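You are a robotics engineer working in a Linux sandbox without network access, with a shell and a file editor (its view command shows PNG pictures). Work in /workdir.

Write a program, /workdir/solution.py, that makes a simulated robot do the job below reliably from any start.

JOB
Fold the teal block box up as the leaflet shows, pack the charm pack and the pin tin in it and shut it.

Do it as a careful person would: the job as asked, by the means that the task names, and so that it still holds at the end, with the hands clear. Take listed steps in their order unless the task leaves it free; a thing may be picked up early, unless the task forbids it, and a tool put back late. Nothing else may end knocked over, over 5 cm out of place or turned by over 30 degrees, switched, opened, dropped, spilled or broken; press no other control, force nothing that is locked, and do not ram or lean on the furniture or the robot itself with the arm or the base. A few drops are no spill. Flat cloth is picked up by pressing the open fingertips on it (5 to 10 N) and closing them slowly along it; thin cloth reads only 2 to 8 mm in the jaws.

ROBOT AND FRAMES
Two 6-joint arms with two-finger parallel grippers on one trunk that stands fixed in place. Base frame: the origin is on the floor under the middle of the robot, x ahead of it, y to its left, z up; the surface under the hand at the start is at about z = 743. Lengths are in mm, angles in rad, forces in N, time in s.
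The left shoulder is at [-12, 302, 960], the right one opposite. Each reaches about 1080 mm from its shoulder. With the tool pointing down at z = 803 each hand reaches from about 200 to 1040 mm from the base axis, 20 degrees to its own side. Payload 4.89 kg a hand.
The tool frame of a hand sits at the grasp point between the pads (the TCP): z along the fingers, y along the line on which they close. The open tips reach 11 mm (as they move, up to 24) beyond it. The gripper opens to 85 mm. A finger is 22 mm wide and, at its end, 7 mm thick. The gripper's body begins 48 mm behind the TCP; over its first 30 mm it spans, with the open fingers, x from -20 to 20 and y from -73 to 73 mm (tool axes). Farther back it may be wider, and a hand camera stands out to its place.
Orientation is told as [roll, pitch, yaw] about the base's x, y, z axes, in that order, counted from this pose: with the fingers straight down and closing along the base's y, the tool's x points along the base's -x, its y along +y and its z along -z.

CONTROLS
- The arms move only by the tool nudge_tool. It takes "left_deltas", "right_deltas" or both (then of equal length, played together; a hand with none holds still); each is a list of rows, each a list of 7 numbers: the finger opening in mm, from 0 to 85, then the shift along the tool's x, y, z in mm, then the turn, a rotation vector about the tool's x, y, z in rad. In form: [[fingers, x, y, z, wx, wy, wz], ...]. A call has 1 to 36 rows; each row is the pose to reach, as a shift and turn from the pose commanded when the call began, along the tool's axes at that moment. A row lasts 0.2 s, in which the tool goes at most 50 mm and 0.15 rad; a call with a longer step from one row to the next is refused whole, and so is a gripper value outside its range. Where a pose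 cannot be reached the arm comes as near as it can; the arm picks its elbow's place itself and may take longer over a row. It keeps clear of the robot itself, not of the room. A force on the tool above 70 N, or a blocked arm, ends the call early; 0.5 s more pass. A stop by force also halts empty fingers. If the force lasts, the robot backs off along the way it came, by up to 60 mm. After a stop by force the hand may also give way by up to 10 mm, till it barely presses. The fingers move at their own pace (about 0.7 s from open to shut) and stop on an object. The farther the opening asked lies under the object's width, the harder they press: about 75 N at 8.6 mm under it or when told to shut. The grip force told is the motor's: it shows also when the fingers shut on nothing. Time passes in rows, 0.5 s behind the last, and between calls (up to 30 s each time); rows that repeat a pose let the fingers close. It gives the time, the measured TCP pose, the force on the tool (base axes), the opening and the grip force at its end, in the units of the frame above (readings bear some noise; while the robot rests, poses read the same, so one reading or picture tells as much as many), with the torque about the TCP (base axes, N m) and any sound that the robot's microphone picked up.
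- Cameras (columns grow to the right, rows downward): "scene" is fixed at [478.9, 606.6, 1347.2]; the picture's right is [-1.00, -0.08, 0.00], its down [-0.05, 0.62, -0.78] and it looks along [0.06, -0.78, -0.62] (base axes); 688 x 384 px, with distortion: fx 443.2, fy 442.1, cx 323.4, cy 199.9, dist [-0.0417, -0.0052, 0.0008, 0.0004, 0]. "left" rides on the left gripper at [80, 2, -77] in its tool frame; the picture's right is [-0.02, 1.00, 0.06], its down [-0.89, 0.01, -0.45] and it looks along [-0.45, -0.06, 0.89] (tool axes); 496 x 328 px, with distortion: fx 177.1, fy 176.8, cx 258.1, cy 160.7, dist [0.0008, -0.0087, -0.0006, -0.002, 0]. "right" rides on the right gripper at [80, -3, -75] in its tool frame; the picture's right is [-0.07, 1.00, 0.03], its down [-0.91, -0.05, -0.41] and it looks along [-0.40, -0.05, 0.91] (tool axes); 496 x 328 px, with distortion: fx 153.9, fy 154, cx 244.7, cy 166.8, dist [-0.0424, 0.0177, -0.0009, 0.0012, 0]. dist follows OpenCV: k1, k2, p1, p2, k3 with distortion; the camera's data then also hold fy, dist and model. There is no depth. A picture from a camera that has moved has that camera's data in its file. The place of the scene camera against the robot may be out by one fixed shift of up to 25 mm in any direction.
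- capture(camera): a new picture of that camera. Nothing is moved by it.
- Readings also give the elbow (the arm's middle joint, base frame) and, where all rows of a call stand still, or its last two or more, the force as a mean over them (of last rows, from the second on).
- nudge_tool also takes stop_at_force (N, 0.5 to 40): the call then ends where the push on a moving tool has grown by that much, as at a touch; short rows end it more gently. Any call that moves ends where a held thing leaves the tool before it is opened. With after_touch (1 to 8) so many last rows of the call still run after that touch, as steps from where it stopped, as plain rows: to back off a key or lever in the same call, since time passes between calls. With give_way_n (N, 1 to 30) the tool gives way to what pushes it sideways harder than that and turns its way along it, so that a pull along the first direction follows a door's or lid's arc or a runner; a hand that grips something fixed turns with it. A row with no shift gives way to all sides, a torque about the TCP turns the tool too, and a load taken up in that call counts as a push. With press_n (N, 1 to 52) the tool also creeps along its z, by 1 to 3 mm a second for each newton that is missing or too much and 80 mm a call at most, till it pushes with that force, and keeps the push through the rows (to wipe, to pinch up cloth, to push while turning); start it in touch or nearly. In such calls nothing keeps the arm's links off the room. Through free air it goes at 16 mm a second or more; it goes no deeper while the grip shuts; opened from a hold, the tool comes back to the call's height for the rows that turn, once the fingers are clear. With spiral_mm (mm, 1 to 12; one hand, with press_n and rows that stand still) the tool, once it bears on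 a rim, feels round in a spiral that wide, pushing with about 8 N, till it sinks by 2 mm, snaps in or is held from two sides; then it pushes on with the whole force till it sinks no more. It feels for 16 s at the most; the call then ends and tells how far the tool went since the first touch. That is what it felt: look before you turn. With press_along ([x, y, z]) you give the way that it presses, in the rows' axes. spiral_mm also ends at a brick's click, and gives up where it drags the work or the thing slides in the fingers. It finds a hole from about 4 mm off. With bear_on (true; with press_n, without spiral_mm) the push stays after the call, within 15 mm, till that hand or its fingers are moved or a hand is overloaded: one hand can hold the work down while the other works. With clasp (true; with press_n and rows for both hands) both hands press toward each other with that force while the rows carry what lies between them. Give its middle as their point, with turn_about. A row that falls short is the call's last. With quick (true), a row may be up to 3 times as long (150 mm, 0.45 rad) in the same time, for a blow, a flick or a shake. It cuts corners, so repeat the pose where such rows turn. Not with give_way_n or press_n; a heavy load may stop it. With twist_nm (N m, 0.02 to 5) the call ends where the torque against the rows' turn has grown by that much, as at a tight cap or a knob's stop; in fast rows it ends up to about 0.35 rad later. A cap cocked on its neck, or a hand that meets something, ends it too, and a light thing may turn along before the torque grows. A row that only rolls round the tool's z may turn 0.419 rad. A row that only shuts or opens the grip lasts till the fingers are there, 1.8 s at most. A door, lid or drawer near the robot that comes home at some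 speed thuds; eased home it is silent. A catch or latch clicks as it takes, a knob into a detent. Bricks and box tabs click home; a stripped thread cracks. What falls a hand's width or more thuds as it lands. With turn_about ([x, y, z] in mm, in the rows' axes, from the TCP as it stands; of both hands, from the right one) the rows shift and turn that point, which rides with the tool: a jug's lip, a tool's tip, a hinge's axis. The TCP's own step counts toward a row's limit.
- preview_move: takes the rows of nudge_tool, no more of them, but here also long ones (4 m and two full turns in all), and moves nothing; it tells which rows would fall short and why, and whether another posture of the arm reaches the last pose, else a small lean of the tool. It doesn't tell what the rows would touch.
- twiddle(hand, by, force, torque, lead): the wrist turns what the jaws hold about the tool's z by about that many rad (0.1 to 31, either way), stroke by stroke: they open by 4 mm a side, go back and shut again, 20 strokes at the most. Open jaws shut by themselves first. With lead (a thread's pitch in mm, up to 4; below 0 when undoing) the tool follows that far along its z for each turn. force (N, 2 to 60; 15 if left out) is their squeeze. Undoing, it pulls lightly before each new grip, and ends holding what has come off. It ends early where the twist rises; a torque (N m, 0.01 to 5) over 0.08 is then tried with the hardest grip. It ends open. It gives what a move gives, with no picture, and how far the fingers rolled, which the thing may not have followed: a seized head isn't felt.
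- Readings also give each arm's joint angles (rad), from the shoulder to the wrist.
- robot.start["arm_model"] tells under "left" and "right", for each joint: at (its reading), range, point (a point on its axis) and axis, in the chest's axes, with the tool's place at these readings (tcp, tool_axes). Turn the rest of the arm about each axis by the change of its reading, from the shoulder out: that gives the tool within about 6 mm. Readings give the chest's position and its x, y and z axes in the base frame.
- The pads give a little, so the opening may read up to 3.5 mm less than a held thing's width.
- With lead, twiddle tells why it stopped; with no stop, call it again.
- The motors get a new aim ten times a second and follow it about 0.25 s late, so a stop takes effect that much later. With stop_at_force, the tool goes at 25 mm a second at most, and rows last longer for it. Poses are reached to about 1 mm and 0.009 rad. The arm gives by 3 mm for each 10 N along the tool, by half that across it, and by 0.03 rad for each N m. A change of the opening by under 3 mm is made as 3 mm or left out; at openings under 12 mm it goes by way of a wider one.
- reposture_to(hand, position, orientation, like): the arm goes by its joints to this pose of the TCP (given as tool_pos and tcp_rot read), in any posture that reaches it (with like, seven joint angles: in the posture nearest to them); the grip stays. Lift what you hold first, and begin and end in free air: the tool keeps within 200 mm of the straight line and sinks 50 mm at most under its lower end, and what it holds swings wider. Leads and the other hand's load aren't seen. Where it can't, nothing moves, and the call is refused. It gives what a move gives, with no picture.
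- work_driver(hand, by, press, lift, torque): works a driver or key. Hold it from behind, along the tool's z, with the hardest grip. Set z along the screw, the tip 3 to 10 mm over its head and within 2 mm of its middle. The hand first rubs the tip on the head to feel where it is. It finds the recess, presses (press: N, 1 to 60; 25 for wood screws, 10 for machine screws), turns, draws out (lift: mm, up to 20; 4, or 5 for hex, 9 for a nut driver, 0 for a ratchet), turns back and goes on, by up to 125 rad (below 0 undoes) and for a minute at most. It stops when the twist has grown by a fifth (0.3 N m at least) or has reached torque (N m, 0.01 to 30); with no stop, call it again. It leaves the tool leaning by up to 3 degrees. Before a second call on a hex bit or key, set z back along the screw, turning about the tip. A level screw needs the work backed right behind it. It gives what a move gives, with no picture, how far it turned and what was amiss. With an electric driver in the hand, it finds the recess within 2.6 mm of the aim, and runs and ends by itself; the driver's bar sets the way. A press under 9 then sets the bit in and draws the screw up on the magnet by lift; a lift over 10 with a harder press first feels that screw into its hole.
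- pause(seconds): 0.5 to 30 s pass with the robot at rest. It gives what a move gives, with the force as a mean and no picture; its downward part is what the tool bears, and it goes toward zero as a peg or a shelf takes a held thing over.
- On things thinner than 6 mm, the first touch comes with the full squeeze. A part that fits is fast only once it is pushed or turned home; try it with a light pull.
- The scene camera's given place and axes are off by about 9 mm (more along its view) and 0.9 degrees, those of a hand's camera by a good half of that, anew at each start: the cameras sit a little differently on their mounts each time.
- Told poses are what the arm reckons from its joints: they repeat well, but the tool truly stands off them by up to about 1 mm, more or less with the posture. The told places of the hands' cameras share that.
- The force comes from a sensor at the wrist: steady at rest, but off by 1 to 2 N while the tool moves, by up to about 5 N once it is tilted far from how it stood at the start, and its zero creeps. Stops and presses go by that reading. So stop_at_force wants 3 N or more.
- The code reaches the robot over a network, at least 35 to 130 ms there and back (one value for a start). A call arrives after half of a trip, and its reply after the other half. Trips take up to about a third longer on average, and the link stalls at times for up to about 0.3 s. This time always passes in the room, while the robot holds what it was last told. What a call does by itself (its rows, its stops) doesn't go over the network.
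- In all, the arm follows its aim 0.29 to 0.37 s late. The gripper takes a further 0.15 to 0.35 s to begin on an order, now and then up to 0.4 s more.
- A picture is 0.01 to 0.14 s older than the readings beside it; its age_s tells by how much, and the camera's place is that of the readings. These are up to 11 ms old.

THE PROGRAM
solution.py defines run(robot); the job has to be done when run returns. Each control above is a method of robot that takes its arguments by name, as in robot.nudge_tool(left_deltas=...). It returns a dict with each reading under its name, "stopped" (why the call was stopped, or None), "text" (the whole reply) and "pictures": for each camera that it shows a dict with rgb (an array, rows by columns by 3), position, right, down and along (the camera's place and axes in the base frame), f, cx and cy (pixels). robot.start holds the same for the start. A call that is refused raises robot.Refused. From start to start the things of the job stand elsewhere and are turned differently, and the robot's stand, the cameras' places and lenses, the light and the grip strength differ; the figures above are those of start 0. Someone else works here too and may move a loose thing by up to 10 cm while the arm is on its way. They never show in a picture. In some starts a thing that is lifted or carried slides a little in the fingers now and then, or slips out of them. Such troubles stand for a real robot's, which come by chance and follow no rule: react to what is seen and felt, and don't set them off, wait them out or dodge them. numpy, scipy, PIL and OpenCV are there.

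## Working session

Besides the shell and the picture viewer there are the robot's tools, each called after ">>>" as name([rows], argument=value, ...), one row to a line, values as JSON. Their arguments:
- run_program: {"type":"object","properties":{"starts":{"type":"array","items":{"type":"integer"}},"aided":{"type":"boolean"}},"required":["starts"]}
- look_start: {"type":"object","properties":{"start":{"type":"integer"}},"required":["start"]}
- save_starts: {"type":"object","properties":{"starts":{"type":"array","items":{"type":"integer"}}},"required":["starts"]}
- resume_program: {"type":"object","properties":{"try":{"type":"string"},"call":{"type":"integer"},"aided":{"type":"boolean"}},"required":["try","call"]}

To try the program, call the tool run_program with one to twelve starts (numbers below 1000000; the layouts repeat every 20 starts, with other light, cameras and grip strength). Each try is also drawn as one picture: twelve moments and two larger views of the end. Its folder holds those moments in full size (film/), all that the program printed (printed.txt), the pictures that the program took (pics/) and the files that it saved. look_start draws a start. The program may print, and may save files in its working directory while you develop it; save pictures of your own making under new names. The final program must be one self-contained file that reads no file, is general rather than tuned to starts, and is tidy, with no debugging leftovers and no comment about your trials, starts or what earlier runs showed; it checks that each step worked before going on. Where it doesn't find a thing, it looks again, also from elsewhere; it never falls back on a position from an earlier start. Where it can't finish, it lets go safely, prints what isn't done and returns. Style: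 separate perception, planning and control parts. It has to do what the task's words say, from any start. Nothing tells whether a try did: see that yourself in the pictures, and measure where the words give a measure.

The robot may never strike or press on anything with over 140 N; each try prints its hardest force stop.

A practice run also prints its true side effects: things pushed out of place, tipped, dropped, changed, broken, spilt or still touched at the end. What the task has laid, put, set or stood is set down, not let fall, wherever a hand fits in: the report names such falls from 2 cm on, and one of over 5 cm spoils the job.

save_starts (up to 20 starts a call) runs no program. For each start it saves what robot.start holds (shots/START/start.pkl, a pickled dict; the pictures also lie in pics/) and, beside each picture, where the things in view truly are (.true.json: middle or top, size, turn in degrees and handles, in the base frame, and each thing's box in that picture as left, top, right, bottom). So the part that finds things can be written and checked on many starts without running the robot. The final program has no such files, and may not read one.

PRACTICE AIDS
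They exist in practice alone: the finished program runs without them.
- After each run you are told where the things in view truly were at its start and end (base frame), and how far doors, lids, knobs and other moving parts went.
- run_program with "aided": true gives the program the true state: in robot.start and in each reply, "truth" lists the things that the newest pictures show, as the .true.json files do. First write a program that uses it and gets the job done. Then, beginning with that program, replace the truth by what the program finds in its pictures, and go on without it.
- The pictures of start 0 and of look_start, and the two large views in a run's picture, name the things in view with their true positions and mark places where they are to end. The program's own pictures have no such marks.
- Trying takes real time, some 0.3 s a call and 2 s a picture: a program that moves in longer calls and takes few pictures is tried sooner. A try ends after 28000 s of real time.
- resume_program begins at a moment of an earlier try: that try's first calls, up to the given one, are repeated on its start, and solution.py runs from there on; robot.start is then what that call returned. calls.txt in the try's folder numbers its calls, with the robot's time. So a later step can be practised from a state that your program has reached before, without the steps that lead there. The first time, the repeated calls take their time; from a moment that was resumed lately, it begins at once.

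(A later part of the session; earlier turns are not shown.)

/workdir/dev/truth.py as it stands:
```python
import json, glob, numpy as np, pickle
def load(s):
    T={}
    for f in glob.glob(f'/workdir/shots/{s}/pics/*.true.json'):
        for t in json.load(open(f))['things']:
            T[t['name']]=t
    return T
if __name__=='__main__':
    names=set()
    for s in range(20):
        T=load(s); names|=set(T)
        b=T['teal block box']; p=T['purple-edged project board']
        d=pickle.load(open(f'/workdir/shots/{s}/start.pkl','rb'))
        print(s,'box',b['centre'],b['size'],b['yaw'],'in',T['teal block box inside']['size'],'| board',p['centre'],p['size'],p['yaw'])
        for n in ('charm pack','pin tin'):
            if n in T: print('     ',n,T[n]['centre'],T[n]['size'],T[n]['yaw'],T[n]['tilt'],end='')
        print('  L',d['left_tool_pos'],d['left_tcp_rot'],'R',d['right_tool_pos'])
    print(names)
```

```bash
cd /workdir && python3 - <<'EOF'
import sys; sys.path.insert(0,'/workdir/dev')
from truth import *
np.set_printoptions(suppress=True,precision=1)
from collections import defaultdict
acc=defaultdict(list); names=set()
for s in range(20):
    T=load(s); names|=set(T)
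    b=T['teal block box']; p=T.get('purple-edged project board',{})
    d=pickle.load(open(f'/workdir/shots/{s}/start.pkl','rb'))
    parts=[t for t in T.values() if 'pivot' in t]
    far=[T[k] for k in ('teal block box lid flap','teal block box lid','teal block box back wall') if k in T][0]
    v=np.array(far['centre'])-np.array(b['centre']); a=np.arctan2(v[1],v[0])-np.pi/2
    R=np.array([[np.cos(a),np.sin(a),0],[-np.sin(a),np.cos(a),0],[0,0,1]]); c=np.array(b['centre'])
    print(s,'box',b['centre'],b['size'],round(np.degrees(a),1),'| board',p.get('centre'),p.get('yaw'),'rel',R@(np.array(p['centre'])-c) if p else None)
    for n in ('charm pack','pin tin'):
        if n in T: print('     ',n,R@(np.array(T[n]['centre'])-c),T[n]['size'],end='')
    print()
    for t in parts:
        acc[t['name']].append(np.r_[R@(np.array(t['centre'])-c),R@(np.array(t['pivot'])-c),R@(np.array(t['handles'][0])-c) if 'handles' in t else [0,0,0],t['now'],t['shut_open']])
for n in sorted(acc): print('%-18s'%n[15:],len(acc[n]),np.mean(acc[n],0),'sd',np.std(acc[n],0)[[0,1,3,4,9]])
print(names)
EOF
```

```text
0 box [526.0, -116.0, 753.0] [163.0, 173.0, 3.0] 12.0 | board [527.0, -112.0, 747.0] -97.0 rel [ 1.8  3.7 -6. ]
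      charm pack [   4.7 -361.9    9. ] [55.0, 55.0, 21.0]      pin tin [-163.1 -309.8   11. ] [50.0, 50.0, 24.0]
1 box [586.0, -56.0, 751.0] [163.0, 173.0, 3.0] 6.7 | board [636.0, 1.0, 745.0] -86.0 rel [56.3 50.7 -6. ]
      charm pack [ 128.9 -298.2   10. ] [61.0, 61.0, 22.0]      pin tin [ -16.  -289.1   10. ] [52.0, 52.0, 22.0]
2 box [627.0, 39.0, 746.0] [163.0, 173.0, 3.0] 6.4 | board [629.0, 41.0, 740.0] -85.0 rel [ 2.2  1.8 -6. ]
      charm pack [ -56.1 -277.5    8. ] [57.0, 57.0, 19.0]      pin tin [  99.6 -316.    10. ] [51.0, 51.0, 24.0]
3 box [669.0, 243.0, 752.0] [163.0, 173.0, 3.0] 37.9 | board [713.0, 241.0, 746.0] -53.0 rel [ 33.5 -28.6  -6. ]
      charm pack [ -71.1 -269.     8. ] [61.0, 61.0, 19.0]      pin tin [ 145.9 -328.8   11. ] [48.0, 48.0, 23.0]
4 box [724.0, 28.0, 741.0] [163.0, 173.0, 3.0] 10.3 | board [721.0, 30.0, 735.0] -87.0 rel [-2.6  2.5 -6. ]
      charm pack [  42.5 -330.9    8. ] [54.0, 54.0, 19.0]      pin tin [  99.4 -208.1   11. ] [49.0, 49.0, 24.0]
5 box [739.0, -8.0, 753.0] [163.0, 173.0, 3.0] 5.8 | board [736.0, -5.0, 747.0] -85.0 rel [-2.7  3.3 -6. ]
      charm pack [ -17.2 -305.8    8. ] [54.0, 54.0, 19.0]      pin tin [ -93.1 -251.8   10. ] [55.0, 55.0, 24.0]
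6 box [692.0, 136.0, 759.0] [163.0, 173.0, 3.0] 40.9 | board None None rel None
      charm pack [  59.3 -252.4    9. ] [57.0, 57.0, 21.0]      pin tin [  93.5 -342.8   11. ] [54.0, 54.0, 24.0]
7 box [703.0, 215.0, 745.0] [163.0, 173.0, 3.0] 55.2 | board [700.0, 218.0, 739.0] -51.0 rel [ 0.7  4.2 -6. ]
      charm pack [-224.  -303.2    9. ] [57.0, 57.0, 21.0]      pin tin [ -23. -340.   11.] [49.0, 49.0, 25.0]
8 box [666.0, 201.0, 756.0] [163.0, 173.0, 3.0] -164.8 | board [697.0, 138.0, 750.0] -57.0 rel [-13.4  68.9  -6. ]
      charm pack [-161.3  337.1    8. ] [60.0, 60.0, 19.0]      pin tin [-139.4  436.8    7. ] [52.0, 52.0, 23.0]
9 box [453.0, -29.0, 744.0] [163.0, 173.0, 3.0] 18.7 | board [455.0, -23.0, 738.0] -90.0 rel [ 3.8  5.  -6. ]
      charm pack [-107.7 -334.1    9. ] [60.0, 60.0, 20.0]      pin tin [-219.2 -298.5   11. ] [54.0, 54.0, 25.0]
10 box [730.0, 186.0, 753.0] [163.0, 173.0, 3.0] 37.2 | board [733.0, 184.0, 747.0] -58.0 rel [ 1.2 -3.4 -6. ]
      charm pack [-158.1 -242.8    9. ] [55.0, 55.0, 21.0]      pin tin [ -83.  -358.9   11. ] [54.0, 54.0, 24.0]
11 box [507.0, 154.0, 746.0] [163.0, 173.0, 3.0] -3.1 | board [508.0, 158.0, 740.0] -74.0 rel [ 0.8  4.  -6. ]
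      charm pack [  -1.4 -342.6    9. ] [55.0, 55.0, 20.0]      pin tin [ 193.9 -287.9    9. ] [49.0, 49.0, 22.0]
12 box [402.0, -70.0, 749.0] [163.0, 173.0, 3.0] 8.1 | board [418.0, -104.0, 743.0] -87.0 rel [ 11.1 -35.9  -6. ]
      charm pack [ -71.2 -274.7    9. ] [53.0, 53.0, 20.0]      pin tin [ 127.6 -247.3   11. ] [50.0, 50.0, 26.0]
13 box [735.0, 121.0, 754.0] [163.0, 173.0, 3.0] 31.8 | board [728.0, 178.0, 748.0] -53.0 rel [24.1 52.1 -6. ]
      charm pack [  83.  -266.7    8. ] [58.0, 58.0, 19.0]      pin tin [ 174.3 -259.8   11. ] [50.0, 50.0, 24.0]
14 box [426.0, -60.0, 759.0] [163.0, 173.0, 3.0] 1.3 | board [489.0, -42.0, 753.0] -86.0 rel [63.4 16.6 -6. ]
      charm pack [  -3.6 -293.    10. ] [56.0, 56.0, 21.0]      pin tin [  89.9 -229.1   11. ] [48.0, 48.0, 24.0]
15 box [511.0, 192.0, 743.0] [163.0, 173.0, 3.0] 2.3 | board [556.0, 120.0, 737.0] -78.0 rel [ 42.  -73.8  -6. ]
      charm pack [ -18.3 -424.6    8. ] [60.0, 60.0, 19.0]      pin tin [ 178.4 -289.5   10. ] [49.0, 49.0, 24.0]
16 box [721.0, 154.0, 760.0] [163.0, 173.0, 3.0] 52.9 | board [715.0, 153.0, 754.0] -53.0 rel [-4.4  4.2 -6. ]
      charm pack [-139.9 -247.6    9. ] [57.0, 57.0, 21.0]      pin tin [-137.  -314.4   11. ] [53.0, 53.0, 24.0]
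17 box [711.0, 67.0, 756.0] [163.0, 173.0, 3.0] 11.0 | board [709.0, 66.0, 750.0] -78.0 rel [-2.2 -0.6 -6. ]
      charm pack [-122.4 -282.8    8. ] [55.0, 55.0, 19.0]      pin tin [ 116.1 -324.2   11. ] [51.0, 51.0, 24.0]
18 box [414.0, -5.0, 743.0] [163.0, 173.0, 3.0] 4.1 | board [413.0, -7.0, 737.0] -93.0 rel [-1.1 -1.9 -6. ]
      charm pack [  94.8 -297.6    8. ] [54.0, 54.0, 20.0]      pin tin [  -7.8 -371.4   11. ] [48.0, 48.0, 25.0]
19 box [723.0, 76.0, 749.0] [163.0, 173.0, 3.0] -3.0 | board [720.0, 81.0, 743.0] -84.0 rel [-3.3  4.8 -6. ]
      charm pack [  95.3 -367.5    8. ] [56.0, 56.0, 19.0]      pin tin [  53.3 -253.6   11. ] [50.0, 50.0, 24.0]
back wall          19 [  0.  113.3   0.    0.1  86.7   0.    0.    0.    0.    0.   90.    0. ] sd [0.4 0.4 0.3 0.5 0. ]
front wall         13 [   0.1 -113.2    0.     0.1  -86.5    0.     0.     0.     0.     0.
   90.     0. ] sd [0.5 0.4 0.5 0.4 0. ]
inner wall         10 [   0.  -172.4    0.    -0.  -146.3    0.    -0.1 -190.4    0.     0.
   90.     0. ] sd [0.4 0.5 0.4 0.5 0. ]
left back ear      17 [-108.1  112.4    0.  -108.6   83.1    0.   -97.5  135.1    0.     0.
   90.     0. ] sd [0.3 0.5 0.3 0.5 0. ]
left front ear     14 [-107.8 -112.5    0.  -108.6  -83.1    0.   -97.3 -135.4    0.     0.
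   90.     0. ] sd [0.5 0.5 0.4 0.5 0. ]
left lid wing      13 [ -97.6  224.6    0.   -76.9  221.4    0.  -114.   237.1    0.     0.
   90.     0. ] sd [0.3 0.4 0.3 0.4 0. ]
left side          17 [-108.1   -0.1    0.   -81.3   -0.2    0.     0.     0.     0.     0.
   90.     0. ] sd [0.3 0.5 0.4 0.4 0. ]
lid                20 [  0.  221.3   0.    0.1 139.6   0.    0.    0.    0.    0.   90.    0. ] sd [0.3 0.4 0.5 0.5 0. ]
lid flap           12 [  0.  324.5   0.    0.1 302.7   0.   -0.1 339.7   0.    0.   90.    0. ] sd [0.  0.5 0.5 0.5 0. ]
right back ear     19 [108.1 112.7   0.  108.8  83.3   0.  103.8 135.4   0.    0.   90.    0. ] sd [0.4 0.3 0.3 0.4 0. ]
right front ear    8 [ 108.  -112.7    0.   108.8  -83.     0.   103.8 -135.1    0.     0.
   90.     0. ] sd [0.4 0.4 0.4 0.5 0. ]
right lid wing     18 [ 97.8 224.8   0.   77.1 221.4   0.  113.9 237.1   0.    0.   90.    0. ] sd [0.5 0.5 0.3 0.5 0. ]
right side         18 [108.5   0.2   0.   81.6   0.1   0.    0.    0.    0.    0.   90.    0. ] sd [0.4 0.5 0.3 0.4 0. ]
wall top           11 [   0.1 -143.1    0.     0.  -139.4    0.     0.     0.     0.     0.
   90.     0. ] sd [0.5 0.4 0.4 0.5 0. ]
{'teal block box left side', 'teal block box right side', 'teal block box lid flap', 'teal block box left front ear', 'block box leaflet', 'teal block box', 'teal block box back wall', 'teal block box front wall', 'charm pack', 'teal block box wall top', 'teal block box left back ear', 'teal block box inner wall', 'teal block box right back ear', 'teal block box lid', 'teal block box left lid wing', 'purple-edged project board', 'teal block box right front ear', 'teal block box right lid wing', 'teal block box inside', 'pin tin'}
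```

```bash
cd /workdir && python3 - <<'EOF'
import sys; sys.path.insert(0,'/workdir/dev')
from truth import *
np.set_printoptions(suppress=True,precision=1)
for s in range(20):
    T=load(s)
    d=pickle.load(open(f'/workdir/shots/{s}/start.pkl','rb'))
    l=T.get('block box leaflet'); p=T.get('purple-edged project board')
    if l and p:
        a=np.radians(p['yaw']+90); R=np.array([[np.cos(a),np.sin(a),0],[-np.sin(a),np.cos(a),0],[0,0,1]])
        print(s,l,R@(np.array(l['centre'])-p['centre']))
    print(s,d['left_tool_pos'],d['right_tool_pos'],d['left_joint angles'],d['chest position'],[ (round(d['pictures'][c]['f']),d['pictures'][c]['rgb'].shape[:2]) for c in ('left','right','scene')])
EOF
```

```text
0 [558.9, -42.7, 1015.9] [327.6, -455.3, 1062.5] [0.55, 0.45, 0.0, 1.339, 1.787, 1.571, 0.55] [-0.1, -0.0, 960.0] [(177, (328, 496)), (154, (328, 496)), (443, (384, 688))]
1 [559.3, 37.6, 1021.9] [503.2, -358.3, 1006.0] [0.438, 0.325, 0.0, 1.503, 1.826, 1.571, 0.438] [0.1, 0.0, 960.1] [(144, (328, 496)), (155, (328, 496)), (498, (384, 688))]
2 [543.6, 138.7, 1019.5] [579.7, -410.9, 1019.4] [0.286, 0.164, 0.0, 1.712, 1.876, 1.573, 0.281] [-0.0, 0.1, 960.1] [(166, (328, 496)), (157, (328, 496)), (447, (384, 688))]
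3 {'name': 'block box leaflet', 'centre': [915.0, 510.0, 875.0], 'size': [420.0, 193.0, 265.0], 'yaw': -57.0, 'tilt': 0, 'foot_top_z': [742.0, 1007.0], 'box': [200, 206, 404, 335]} [323.2  93.3 129. ]
3 [578.4, 428.0, 987.8] [557.1, -63.2, 1037.0] [-0.276, 0.094, 0.0, 1.878, 1.974, 1.574, -0.278] [-0.2, 0.1, 960.0] [(157, (328, 496)), (160, (328, 496)), (509, (384, 688))]
4 [660.6, 170.3, 993.3] [512.1, -227.5, 1030.0] [0.187, 0.391, 0.0, 1.484, 1.876, 1.571, 0.187] [-0.0, 0.1, 959.9] [(129, (328, 496)), (153, (328, 496)), (526, (384, 688))]
5 [598.8, 97.3, 1079.9] [486.0, -277.1, 993.2] [0.325, 0.297, 0.0, 1.389, 1.684, 1.571, 0.323] [0.1, -0.0, 960.0] [(134, (328, 496)), (152, (328, 496)), (368, (384, 688))]
6 [662.5, 398.7, 1092.6] [617.7, -198.4, 1086.6] [-0.19, 0.232, 0.0, 1.438, 1.67, 1.571, -0.19] [-0.2, 0.2, 959.9] [(154, (328, 496)), (177, (328, 496)), (537, (384, 688))]
7 [604.1, 277.2, 1041.2] [589.0, -170.9, 1020.6] [0.016, 0.157, 0.0, 1.663, 1.819, 1.571, 0.016] [0.1, -0.2, 959.9] [(173, (328, 496)), (195, (328, 496)), (332, (384, 688))]
8 {'name': 'block box leaflet', 'centre': [960.0, 308.0, 878.0], 'size': [420.0, 193.0, 265.0], 'yaw': -54.0, 'tilt': 0, 'foot_top_z': [745.0, 1011.0], 'box': [153, 166, 376, 382]} [313.2  -0.7 128. ]
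8 [684.1, 343.7, 995.5] [653.1, -161.9, 1010.5] [-0.094, 0.34, 0.0, 1.548, 1.888, 1.571, -0.094] [0.0, -0.0, 960.1] [(187, (328, 496)), (137, (328, 496)), (412, (384, 688))]
9 {'name': 'block box leaflet', 'centre': [779.0, -118.0, 866.0], 'size': [420.0, 193.0, 265.0], 'yaw': -95.0, 'tilt': 0, 'foot_top_z': [734.0, 999.0], 'box': [-62, 144, 249, 351]} [324. -95. 128.]
9 [559.2, 36.0, 1055.5] [617.3, -518.4, 1076.7] [0.442, 0.309, 0.0, 1.435, 1.744, 1.571, 0.44] [-0.0, 0.0, 960.1] [(176, (328, 496)), (156, (328, 496)), (443, (384, 688))]
10 [686.6, 386.0, 989.4] [659.7, -174.8, 986.0] [-0.161, 0.342, 0.0, 1.562, 1.904, 1.571, -0.161] [0.1, -0.1, 960.0] [(164, (328, 496)), (134, (328, 496)), (380, (384, 688))]
11 {'name': 'block box leaflet', 'centre': [788.0, 259.0, 868.0], 'size': [420.0, 193.0, 265.0], 'yaw': -79.0, 'tilt': 0, 'foot_top_z': [735.0, 1001.0], 'box': [177, 195, 427, 339]} [297.   19.9 128. ]
11 [526.9, 191.5, 1009.6] [515.4, -220.7, 1004.5] [0.194, 0.079, 0.0, 1.838, 1.915, 1.569, 0.194] [0.0, -0.1, 960.0] [(164, (328, 496)), (162, (328, 496)), (458, (384, 688))]
12 {'name': 'block box leaflet', 'centre': [751.0, -106.0, 871.0], 'size': [420.0, 193.0, 265.0], 'yaw': -86.0, 'tilt': 0, 'foot_top_z': [739.0, 1004.0], 'box': [1, 163, 274, 336]} [332.4 -19.4 128. ]
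12 [559.3, 38.6, 1034.5] [474.8, -487.2, 1071.4] [0.438, 0.316, 0.0, 1.48, 1.794, 1.571, 0.438] [-0.0, -0.1, 960.0] [(150, (328, 496)), (160, (328, 496)), (479, (384, 688))]
13 [520.4, 208.4, 1093.7] [595.0, -246.0, 1093.4] [0.162, -0.002, 0.0, 1.698, 1.698, 1.571, 0.164] [0.0, 0.1, 959.9] [(152, (328, 496)), (179, (328, 496)), (490, (384, 688))]
14 {'name': 'block box leaflet', 'centre': [823.0, -93.0, 882.0], 'size': [420.0, 193.0, 265.0], 'yaw': -86.0, 'tilt': 0, 'foot_top_z': [749.0, 1014.0], 'box': [140, 163, 296, 285]} [329.6 -74.2 129. ]
14 [557.8, 54.1, 1061.3] [490.1, -435.4, 991.8] [0.415, 0.279, 0.0, 1.459, 1.738, 1.571, 0.415] [0.1, 0.0, 960.1] [(136, (328, 496)), (160, (328, 496)), (512, (384, 688))]
15 {'name': 'block box leaflet', 'centre': [877.0, 111.0, 865.0], 'size': [420.0, 193.0, 265.0], 'yaw': -84.0, 'tilt': 0, 'foot_top_z': [732.0, 998.0], 'box': [75, 166, 267, 295]} [312.1 -75.5 128. ]
15 [639.9, 283.5, 1081.6] [664.8, -198.8, 1022.6] [0.005, 0.218, 0.0, 1.484, 1.702, 1.571, 0.005] [-0.1, 0.0, 959.9] [(151, (328, 496)), (180, (328, 496)), (482, (384, 688))]
16 [507.6, 236.5, 1071.4] [580.6, -262.6, 1090.3] [0.108, -0.049, 0.0, 1.801, 1.752, 1.571, 0.108] [-0.1, 0.1, 960.1] [(130, (328, 496)), (176, (328, 496)), (437, (384, 688))]
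17 [520.5, 207.9, 1050.0] [485.3, -279.7, 1081.4] [0.164, 0.019, 0.0, 1.791, 1.81, 1.571, 0.166] [-0.1, -0.1, 960.1] [(159, (328, 496)), (152, (328, 496)), (511, (384, 688))]
18 {'name': 'block box leaflet', 'centre': [724.0, -108.0, 865.0], 'size': [420.0, 193.0, 265.0], 'yaw': -99.0, 'tilt': 0, 'foot_top_z': [732.0, 998.0], 'box': [65, 135, 292, 296]} [315.9 -84.6 128. ]
18 [560.2, 21.0, 1070.4] [431.5, -358.3, 981.6] [0.463, 0.328, 0.0, 1.37, 1.698, 1.571, 0.464] [0.0, -0.1, 960.1] [(151, (328, 496)), (150, (328, 496)), (394, (384, 688))]
19 [704.9, 311.2, 980.1] [565.3, -272.7, 1085.3] [-0.04, 0.41, 0.0, 1.492, 1.901, 1.571, -0.04] [-0.0, -0.1, 959.9] [(181, (328, 496)), (226, (328, 496)), (464, (384, 688))]
```

```bash
cd /workdir && cat > dev/lib0.py <<'EOF'
import numpy as np, cv2, pickle
from scipy.spatial.transform import Rotation as Rot
np.set_printoptions(suppress=True, precision=1, linewidth=200)
R0 = np.diag([-1., 1., -1.])
def unit(v):
    v = np.asarray(v, float); return v / np.linalg.norm(v)
def rpy2R(r): return Rot.from_euler('xyz', r).as_matrix() @ R0
def R2rpy(R): return Rot.from_matrix(R @ R0.T).as_euler('xyz')
def rv(v): return Rot.from_rotvec(v).as_matrix()
def logR(R): return Rot.from_matrix(R).as_rotvec()
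def frame(z, x):
    z = unit(z); x = np.asarray(x, float); x = unit(x - z * (x @ z)); return np.c_[x, np.cross(z, x), z]
class Rig:
    def __init__(s, robot):
        s.r = robot; s.last = robot.start; s.cmd = {}; s.w = {}
        for h in ('left', 'right'):
            s.sync(h); s.w[h] = min(85, s.last[h + '_width'])
    def pose(s, h): return np.array(s.last[h + '_tool_pos'], float), rpy2R(s.last[h + '_tcp_rot'])
    def sync(s, h): s.cmd[h] = s.pose(h)
    def play(s, tracks, **kw):
        n = max(len(t) for t in tracks.values())
        tracks = {h: t + [t[-1]] * (n - len(t)) for h, t in tracks.items()}
        for i in range(0, n, 36):
            a = {}
            for h, t in tracks.items():
                p0, Rr = s.cmd[h]
                a[h + '_deltas'] = [[float(w)] + list(map(float, Rr.T @ (p - p0))) + list(map(float, logR(Rr.T @ R))) for p, R, w in t[i:i + 36]]
            s.last = s.r.nudge_tool(**a, **kw)
            for h, t in tracks.items():
                p, R, w = t[i:i + 36][-1]; s.cmd[h] = (p, R); s.w[h] = w
                if s.last['stopped']: s.sync(h)
            if s.last['stopped']:
                print('STOP', s.last['stopped']); break
        return s.last
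    def line(s, a, b, step=45, turn=.14):
        (p0, Ra), (p1, Rb, w) = a, b
        d = logR(Ra.T @ Rb)
        n = max(1, int(np.ceil(max(np.linalg.norm(p1 - p0) / step, np.linalg.norm(d) / turn))))
        return [(p0 + (p1 - p0) * k / n, Ra @ rv(d * k / n), w) for k in range(1, n + 1)]
    def go(s, h, p=None, R=None, w=None, step=45, **kw):
        p = s.cmd[h][0] if p is None else np.asarray(p, float); R = s.cmd[h][1] if R is None else R; w = s.w[h] if w is None else w
        return s.play({h: s.line(s.cmd[h], (p, R, w), step)}, **kw)
def cam_in_tool(st, h):
    c = st['pictures'][h]; p = np.array(st[h + '_tool_pos']); R = rpy2R(st[h + '_tcp_rot'])
    return R.T @ (c['position'] - p), R.T @ np.c_[c['right'], c['down'], c['along']]
def look_pose(ct, pos, along, down):
    z = unit(along); y = np.asarray(down, float); y = unit(y - z * (y @ z)); C = np.c_[np.cross(y, z), y, z]
    R = Rot.from_matrix(C @ ct[1].T).as_matrix()
    return np.asarray(pos, float) - R @ ct[0], R
EOF
cat > dev/e1.py <<'EOF'
def run(robot):
    g = Rig(robot)
    ct = cam_in_tool(robot.start, 'left')
    # start 9: leaflet centre 779,-118,866, yaw -95
    c = np.array([779., -118, 866]); a = np.radians(-5); f = np.array([np.cos(a), np.sin(a), 0]); l = np.array([-f[1], f[0], 0])
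    up = unit(f * 193 + np.array([0, 0, 265.])); n = np.cross(l, up); n = n if n[2] > 0 else -n
    print(n)
    r = g.go('right', [450, -600, 1100]); print(r['text'], r.keys(), r['pictures'].keys())
    p, R = look_pose(ct, c + n * 230, -n, up)
    r = g.go('left', p, R); robot.capture(camera='left')
    for dy, du in ((130, 70), (40, 70), (-50, 70), (-140, 70), (-140, -20), (-50, -20), (40, -20), (130, -20)):
        p, R = look_pose(ct, c + n * 135 + l * dy + up * du, -n, up)
        r = g.go('left', p, R); r = robot.capture(camera='left')
    print(r['text'], r.keys())
EOF
cat dev/lib0.py dev/e1.py > solution.py
```

```text
(no output)
```

>>> run_program(starts=[9], aided=true)

```text
start 9: the program ran to its end; ended at 15 s after 19 calls; force stops 0; side effects: none; picture: runs/002_start9/film.png
truly, at the start (base frame, mm): teal block box middle [453.0, -29.0, 744.0], turned 19.0 degrees; charm pack middle [458.0, -380.0, 753.0], turned 66.0 degrees; teal block box inside top [453.0, -27.0, 746.0], turned 19.0 degrees; pin tin middle [341.0, -382.0, 755.0], turned 85.0 degrees; teal block box right side middle [556.0, 6.0, 744.0], turned to -0.0 degrees (shut 90.0, open 0.0); teal block box right back ear middle [520.0, 113.0, 744.0], turned to 0.0 degrees (shut 90.0, open 0.0); purple-edged project board middle [455.0, -23.0, 738.0], turned -90.0 degrees; teal block box right front ear middle [592.0, -101.0, 744.0], turned to -0.0 degrees (shut 90.0, open 0.0); teal block box back wall middle [417.0, 79.0, 744.0], turned to -0.0 degrees (shut 90.0, open 0.0); block box leaflet middle [779.0, -118.0, 866.0], turned -95.0 degrees; teal block box front wall middle [489.0, -136.0, 744.0], turned to -0.0 degrees (shut 90.0, open 0.0);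 teal block box right lid wing middle [474.0, 215.0, 744.0], turned to 0.0 degrees (shut 90.0, open 0.0); teal block box wall top middle [499.0, -164.0, 744.0], turned to -0.0 degrees (shut 90.0, open 0.0); teal block box lid middle [382.0, 181.0, 744.0], turned to -0.0 degrees (shut 90.0, open 0.0); teal block box left side middle [351.0, -63.0, 744.0], turned to -0.0 degrees (shut 90.0, open 0.0); teal block box inner wall middle [508.0, -192.0, 744.0], turned to -0.0 degrees (shut 90.0, open 0.0)
truly, at the end (base frame, mm): teal block box middle [453.0, -29.0, 744.0], turned 19.0 degrees; charm pack middle [458.0, -380.0, 753.0], turned 66.0 degrees; teal block box inside top [453.0, -27.0, 746.0], turned 19.0 degrees; pin tin middle [341.0, -382.0, 755.0], turned 85.0 degrees; block box leaflet middle [808.0, -120.0, 866.0], turned -98.0 degrees; teal block box right side middle [556.0, 6.0, 744.0], turned to -0.0 degrees (shut 90.0, open 0.0); teal block box right front ear middle [592.0, -101.0, 744.0], turned to -0.0 degrees (shut 90.0, open 0.0); teal block box right back ear middle [520.0, 113.0, 744.0], turned to 0.0 degrees (shut 90.0, open 0.0); purple-edged project board middle [455.0, -23.0, 738.0], turned -90.0 degrees; teal block box right lid wing middle [474.0, 215.0, 744.0], turned to 0.0 degrees (shut 90.0, open 0.0); teal block box front wall middle [489.0, -136.0, 744.0], turned to -0.0 degrees (shut 90.0, open 0.0); teal block box wall top middle [499.0, -164.0, 744.0], turned to -0.0 degrees (shut 90.0, open 0.0); teal block box back wall middle [417.0, 79.0, 744.0], turned to -0.0 degrees (shut 90.0, open 0.0); teal block box inner wall middle [508.0, -192.0, 744.0], turned to -0.0 degrees (shut 90.0, open 0.0); teal block box lid middle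 [382.0, 181.0, 744.0], turned to -0.0 degrees (shut 90.0, open 0.0); tomato pincushion middle [1001.0, 416.0, 757.0], turned 102.0 degrees
truly, parts that move: teal block box right side turns from 90 (shut) to 0 (open) degrees: -0 at the start, -0 to -0 on the way, -0 at the end; teal block box right back ear turns from 90 (shut) to 0 (open) degrees: 0 at the start, 0 to 0 on the way, 0 at the end; teal block box right front ear turns from 90 (shut) to 0 (open) degrees: -0 at the start, -0 to -0 on the way, -0 at the end; teal block box back wall turns from 90 (shut) to 0 (open) degrees: -0 at the start, -0 to -0 on the way, -0 at the end; teal block box front wall turns from 90 (shut) to 0 (open) degrees: -0 at the start, -0 to -0 on the way, -0 at the end; teal block box right lid wing turns from 90 (shut) to 0 (open) degrees: 0 at the start, 0 to 0 on the way, 0 at the end; teal block box wall top turns from 90 (shut) to 0 (open) degrees: -0 at the start, -0 to -0 on the way, -0 at the end; teal block box lid turns from 90 (shut) to 0 (open) degrees: -0 at the start, -0 to -0 on the way, -0 at the end
[-0.8  0.1  0.6]
STOP stopped in row 4 (right hand): the arm was blocked; the commanded pose is now the measured one
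time_s: 2.2
left_tool_pos: [559.5, 35.8, 1055.4]
left_tcp_rot: [0.0, 0.0, -0.002]
left_force: [-0.5, 0.2, -0.1]
left_wrist_torque: [-0.05, -0.08, 0.01]
left_width: 85.3
left_grip_force: 0.1
left_joint angles: [0.442, 0.309, 0.0, 1.433, 1.744, 1.571, 0.44]
left_elbow: [174.0, 357.9, 1364.9]
right_tool_pos: [550.1, -538.2, 1085.4]
right_tcp_rot: [0.0, -0.007, 0.001]
right_force: [0.5, -0.2, 0.6]
right_wrist_torque: [0.02, 0.07, 0.0]
right_width: 85.3
right_grip_force: 0.0
right_joint angles: [-0.506, -0.007, 0.0, 1.726, 1.726, 1.567, -0.51]
right_elbow: [61.0, -412.0, 1385.1]
right joints allow a turn about the tool's z of: [3.491, -2.443]
the right forearm leant on something, up to 33 N
chest position: [-0.0, -0.1, 960.1]
chest axes: [[1.0, -0.0001, 0.0], [0.0001, 1.0, 0.0001], [0.0, -0.0001, 1.0]]
hardest press of base, trunk or arm so far: 32 N
stops so far: 1
stopped in row 4 (right hand): the arm was blocked; the commanded pose is now the measured one dict_keys(['stopped', 'text', 'time_s', 'left_tool_pos', 'left_tcp_rot', 'left_force', 'left_wrist_torque', 'left_width', 'left_grip_force', 'left_joint angles', 'left_elbow', 'right_tool_pos', 'right_tcp_rot', 'right_force', 'right_wrist_torque', 'right_width', 'right_grip_force', 'right_joint angles', 'right_elbow', "right joints allow a turn about the tool's z of", 'the right forearm leant on something, up to 33 N', 'chest position', 'chest axes', 'hardest press of base, trunk or arm so far', 'stops so far', 'stopped in row 4 (right hand)', 'truth', 'pictures']) dict_keys([])
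taken dict_keys(['stopped', 'text', 'taken', 'truth', 'pictures'])
```

View /workdir/runs/002_start9/film.png

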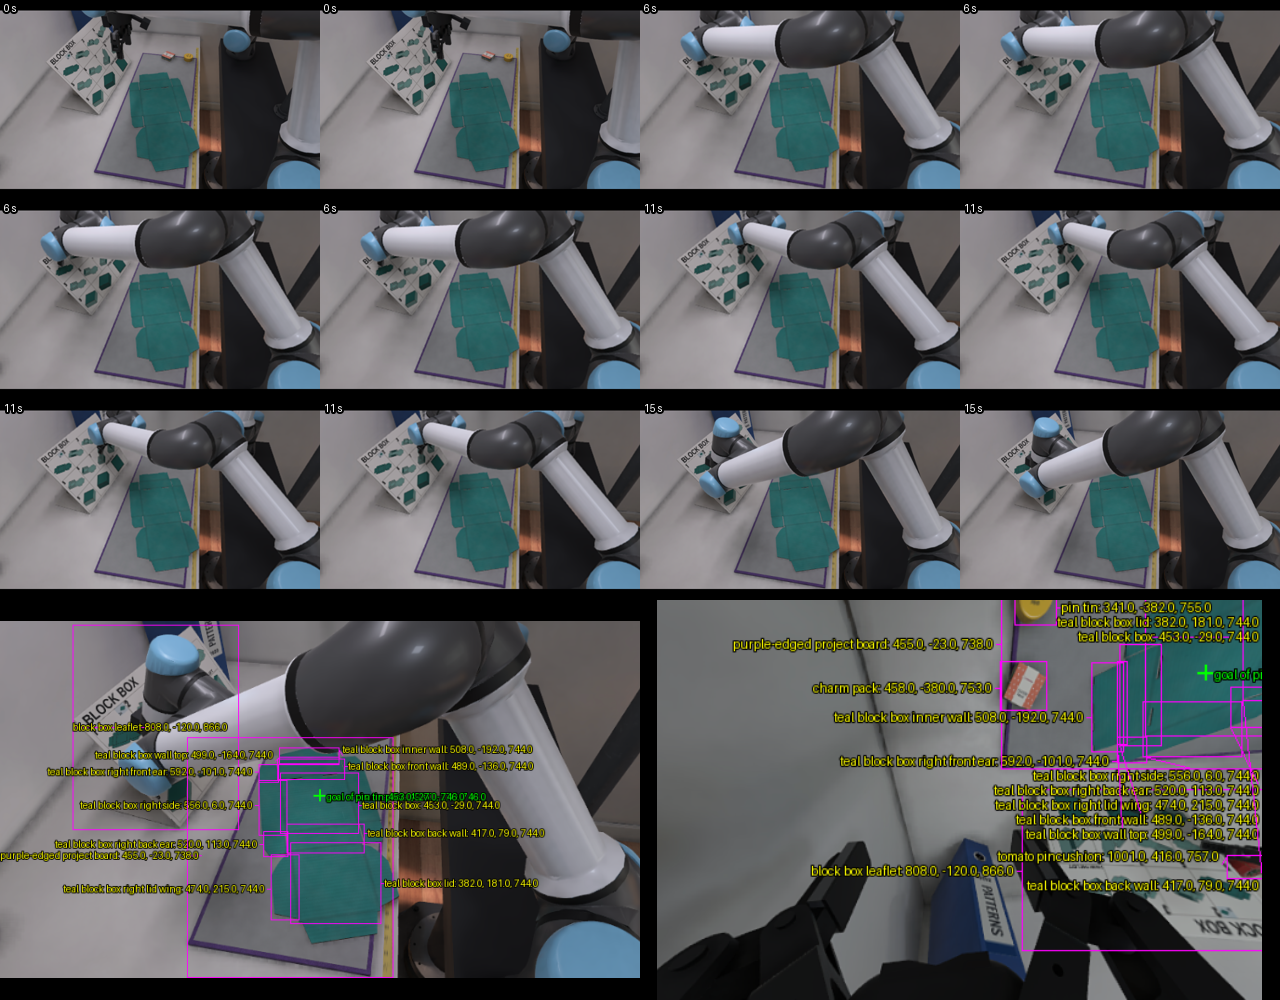

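```bash
cd /workdir && ls runs/002_start9 runs/002_start9/* && head -c 1500 runs/002_start9/calls.txt; python3 - <<'EOF'
import cv2,glob,numpy as np
fs=sorted(glob.glob('/workdir/runs/002_start9/pics/*left.png'))[1:]
ims=[cv2.resize(cv2.rotate(cv2.imread(f),cv2.ROTATE_180),None,fx=1.3,fy=1.3,interpolation=cv2.INTER_CUBIC) for f in fs]
print(len(ims))
while len(ims)<9: ims.append(ims[-1]*0)
cv2.imwrite('/workdir/dev/m1.png',np.vstack([np.hstack(ims[i:i+3]) for i in (0,3,6)]))
EOF
```

```text
runs/002_start9/calls.txt
runs/002_start9/film.png
runs/002_start9/printed.txt
runs/002_start9/solution.py

runs/002_start9:
calls.txt
film
film.png
pics
printed.txt
solution.py

runs/002_start9/film:
00_0s.png
01_0s.png
02_6s.png
03_6s.png
04_6s.png
05_6s.png
06_11s.png
07_11s.png
08_11s.png
09_11s.png
10_15s.png
11_15s.png

runs/002_start9/pics:
000_left.json
000_left.png
000_right.json
000_right.png
000_scene.json
000_scene.png
003_left.json
003_left.png
006_left.json
006_left.png
008_left.json
008_left.png
010_left.json
010_left.png
012_left.json
012_left.png
015_left.json
015_left.png
017_left.json
017_left.png
019_left.json
019_left.png
021_left.json
021_left.png
1 2.2 s nudge_tool
2 4.1 s nudge_tool
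3 4.2 s capture
4 5.8 s nudge_tool
5 5.9 s capture
6 7.1 s nudge_tool
7 7.2 s capture
8 8.4 s nudge_tool
9 8.5 s capture
10 9.7 s nudge_tool
11 9.8 s capture
12 11.1 s nudge_tool
13 11.2 s capture
14 12.4 s nudge_tool
15 12.5 s capture
16 13.8 s nudge_tool
17 13.9 s capture
18 15.1 s nudge_tool
19 15.2 s capture
9
```

View /workdir/dev/m1.png

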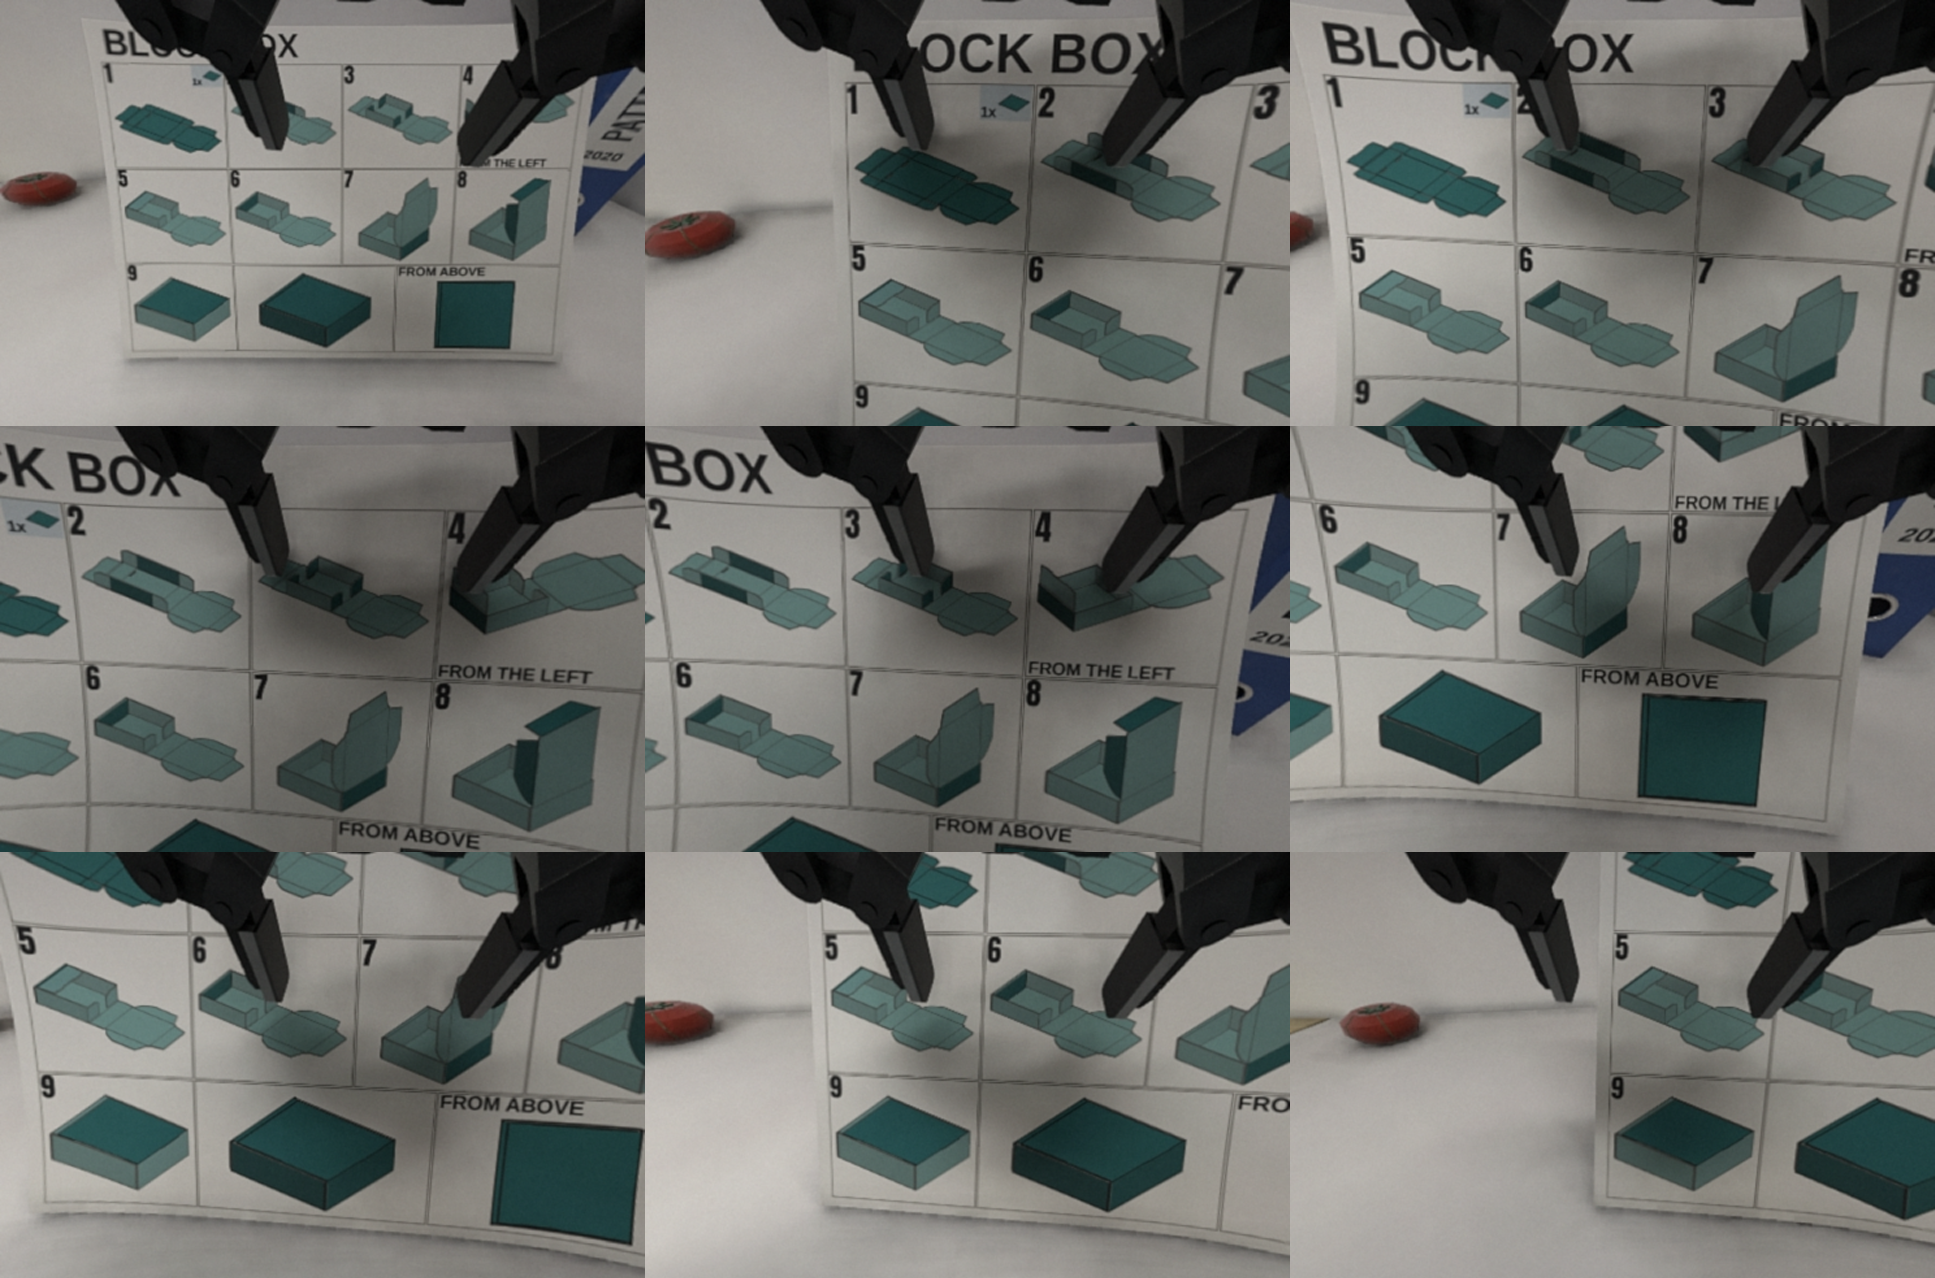

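```bash
cd /workdir && python3 -c "import matplotlib; print(matplotlib.__version__)"; cat >> dev/lib0.py <<'EOF'
PARTS = {'': (0, 0), 'back wall': (0, 113.2), 'front wall': (0, -113.2), 'inner wall': (0, -172.4), 'left back ear': (-108, 112.6), 'left front ear': (-108, -112.6),
         'right back ear': (108, 112.6), 'right front ear': (108, -112.6), 'left lid wing': (-97.7, 224.7), 'right lid wing': (97.7, 224.7), 'left side': (-108.3, 0), 'right side': (108.3, 0),
         'lid': (0, 221.3), 'lid flap': (0, 324.5), 'wall top': (0, -143.1)}
def things(rep):
    t = rep.get('truth') or []
    if isinstance(t, dict):
        out = {}
        for v in t.values():
            for x in (v['things'] if isinstance(v, dict) else v if isinstance(v, list) else []): out[x['name']] = x
        return out
    return {x['name']: x for x in t}
def true_box(rep):
    T = things(rep); A = []; B = []
    for n, uv in PARTS.items():
        k = ('teal block box ' + n).strip()
        if k in T: A.append(uv); B.append(T[k]['centre'][:2])
    A = np.array(A, float); B = np.array(B); a = A - A.mean(0); b = B - B.mean(0)
    th = np.arctan2((a[:, 0] * b[:, 1] - a[:, 1] * b[:, 0]).sum(), (a * b).sum())
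    R = rv([0, 0, th]); o = B.mean(0) - R[:2, :2] @ A.mean(0)
    return np.r_[o, T['teal block box']['foot_top_z'][0]], R
def angles(rep):
    T = things(rep)
    b = T.get('teal block box', {})
    return ' '.join('%s=%.0f' % (''.join(w[0] for w in k[15:].split()), t['now']) for k, t in sorted(T.items()) if 'now' in t and abs(t['now']) > .5) + ' box %s %s %s' % (b.get('centre'), b.get('yaw'), b.get('tilt'))
EOF
cat > dev/e2.py <<'EOF'
def run(robot):
    import time
    g = Rig(robot)
    o, B = true_box(robot.start); print(o, type(robot.start['truth']))
    W = lambda u, v, z: o + B @ np.array([u, v, z], float)
    def rep(tag, h):
        p, R = g.pose(h); print(tag, 'tip', B.T @ (p + R[:, 2] * 24 - o), 'F', B.T @ np.array(g.last[h + '_force']), 'Fl', B.T @ np.array(g.last['left_force']), angles(g.last), 't', g.last['time_s'])
    RL = B @ frame([0, -.6, -.8], [0, 1, 0])
    RR = B @ frame([0, 0, -1], [-1, 0, 0])
    g.go('left', W(30, 65, 60) - RL[:, 2] * 24, RL, 0)
    g.go('left', W(30, 65, 20) - RL[:, 2] * 24, RL, 0)
    g.go('left', W(30, 65, 0) - RL[:, 2] * 24, step=1.5, stop_at_force=12); rep('hold', 'left')
    print(g.last['text'])
    T = lambda u, v, z: W(u, v, z + 24)
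    g.go('right', T(-156, -40, 150), RR, 0)
    g.go('right', T(-153, -40, 10), RR, 0); rep('above', 'right')
    g.go('right', T(-153, -40, -5), step=1, stop_at_force=3); rep('touch', 'right')
    p = B.T @ (g.pose('right')[0] - o); z0 = p[2] - 24 + 0.3 * g.last['right_force'][2]
    g.go('right', T(-153, -40, z0 + .5)); rep('up', 'right')
    g.go('right', T(-140, -40, z0 + .5), step=.6, stop_at_force=4); rep('edge', 'right')
    robot.capture(camera='right'); robot.capture(camera='left')
    u0 = (B.T @ (g.pose('right')[0] - o))[0] + .5
    for a in (5, 10, 20, 30, 40, 50):
        a = np.radians(a)
        g.go('right', T(u0 + 53.5 * (1 - np.cos(a)) - 1.5 * np.sin(a), -40, z0 + .5 + 53.5 * np.sin(a) * .9), step=3); rep('lift', 'right')
    r = robot.capture(camera='left'); print(angles(r))
    for a in (70, 90, 110, 130, 150):
        h = 25 if a < 140 else 20
        u = -81.5 - 11 - 1.5 - (h / np.tan(np.radians(a)) if a >= 90 else 53 * np.cos(np.radians(a)))
        g.go('right', T(u, -40, h + 1.5), step=5, stop_at_force=15); rep('push %d' % a, 'right')
        r = robot.capture(camera='left'); print(angles(r))
        g.go('right', T(-150, -40, h), step=10); rep('free', 'right')
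        r = robot.capture(camera='left'); print(angles(r))
        robot.pause(seconds=10)
        r = robot.capture(camera='left'); print(angles(r))
EOF
cat dev/lib0.py dev/e2.py > solution.py
```

```text
Traceback (most recent call last):
  File "<string>", line 1, in <module>
    import matplotlib; print(matplotlib.__version__)
    ^^^^^^^^^^^^^^^^^
ModuleNotFoundError: No module named 'matplotlib'
```

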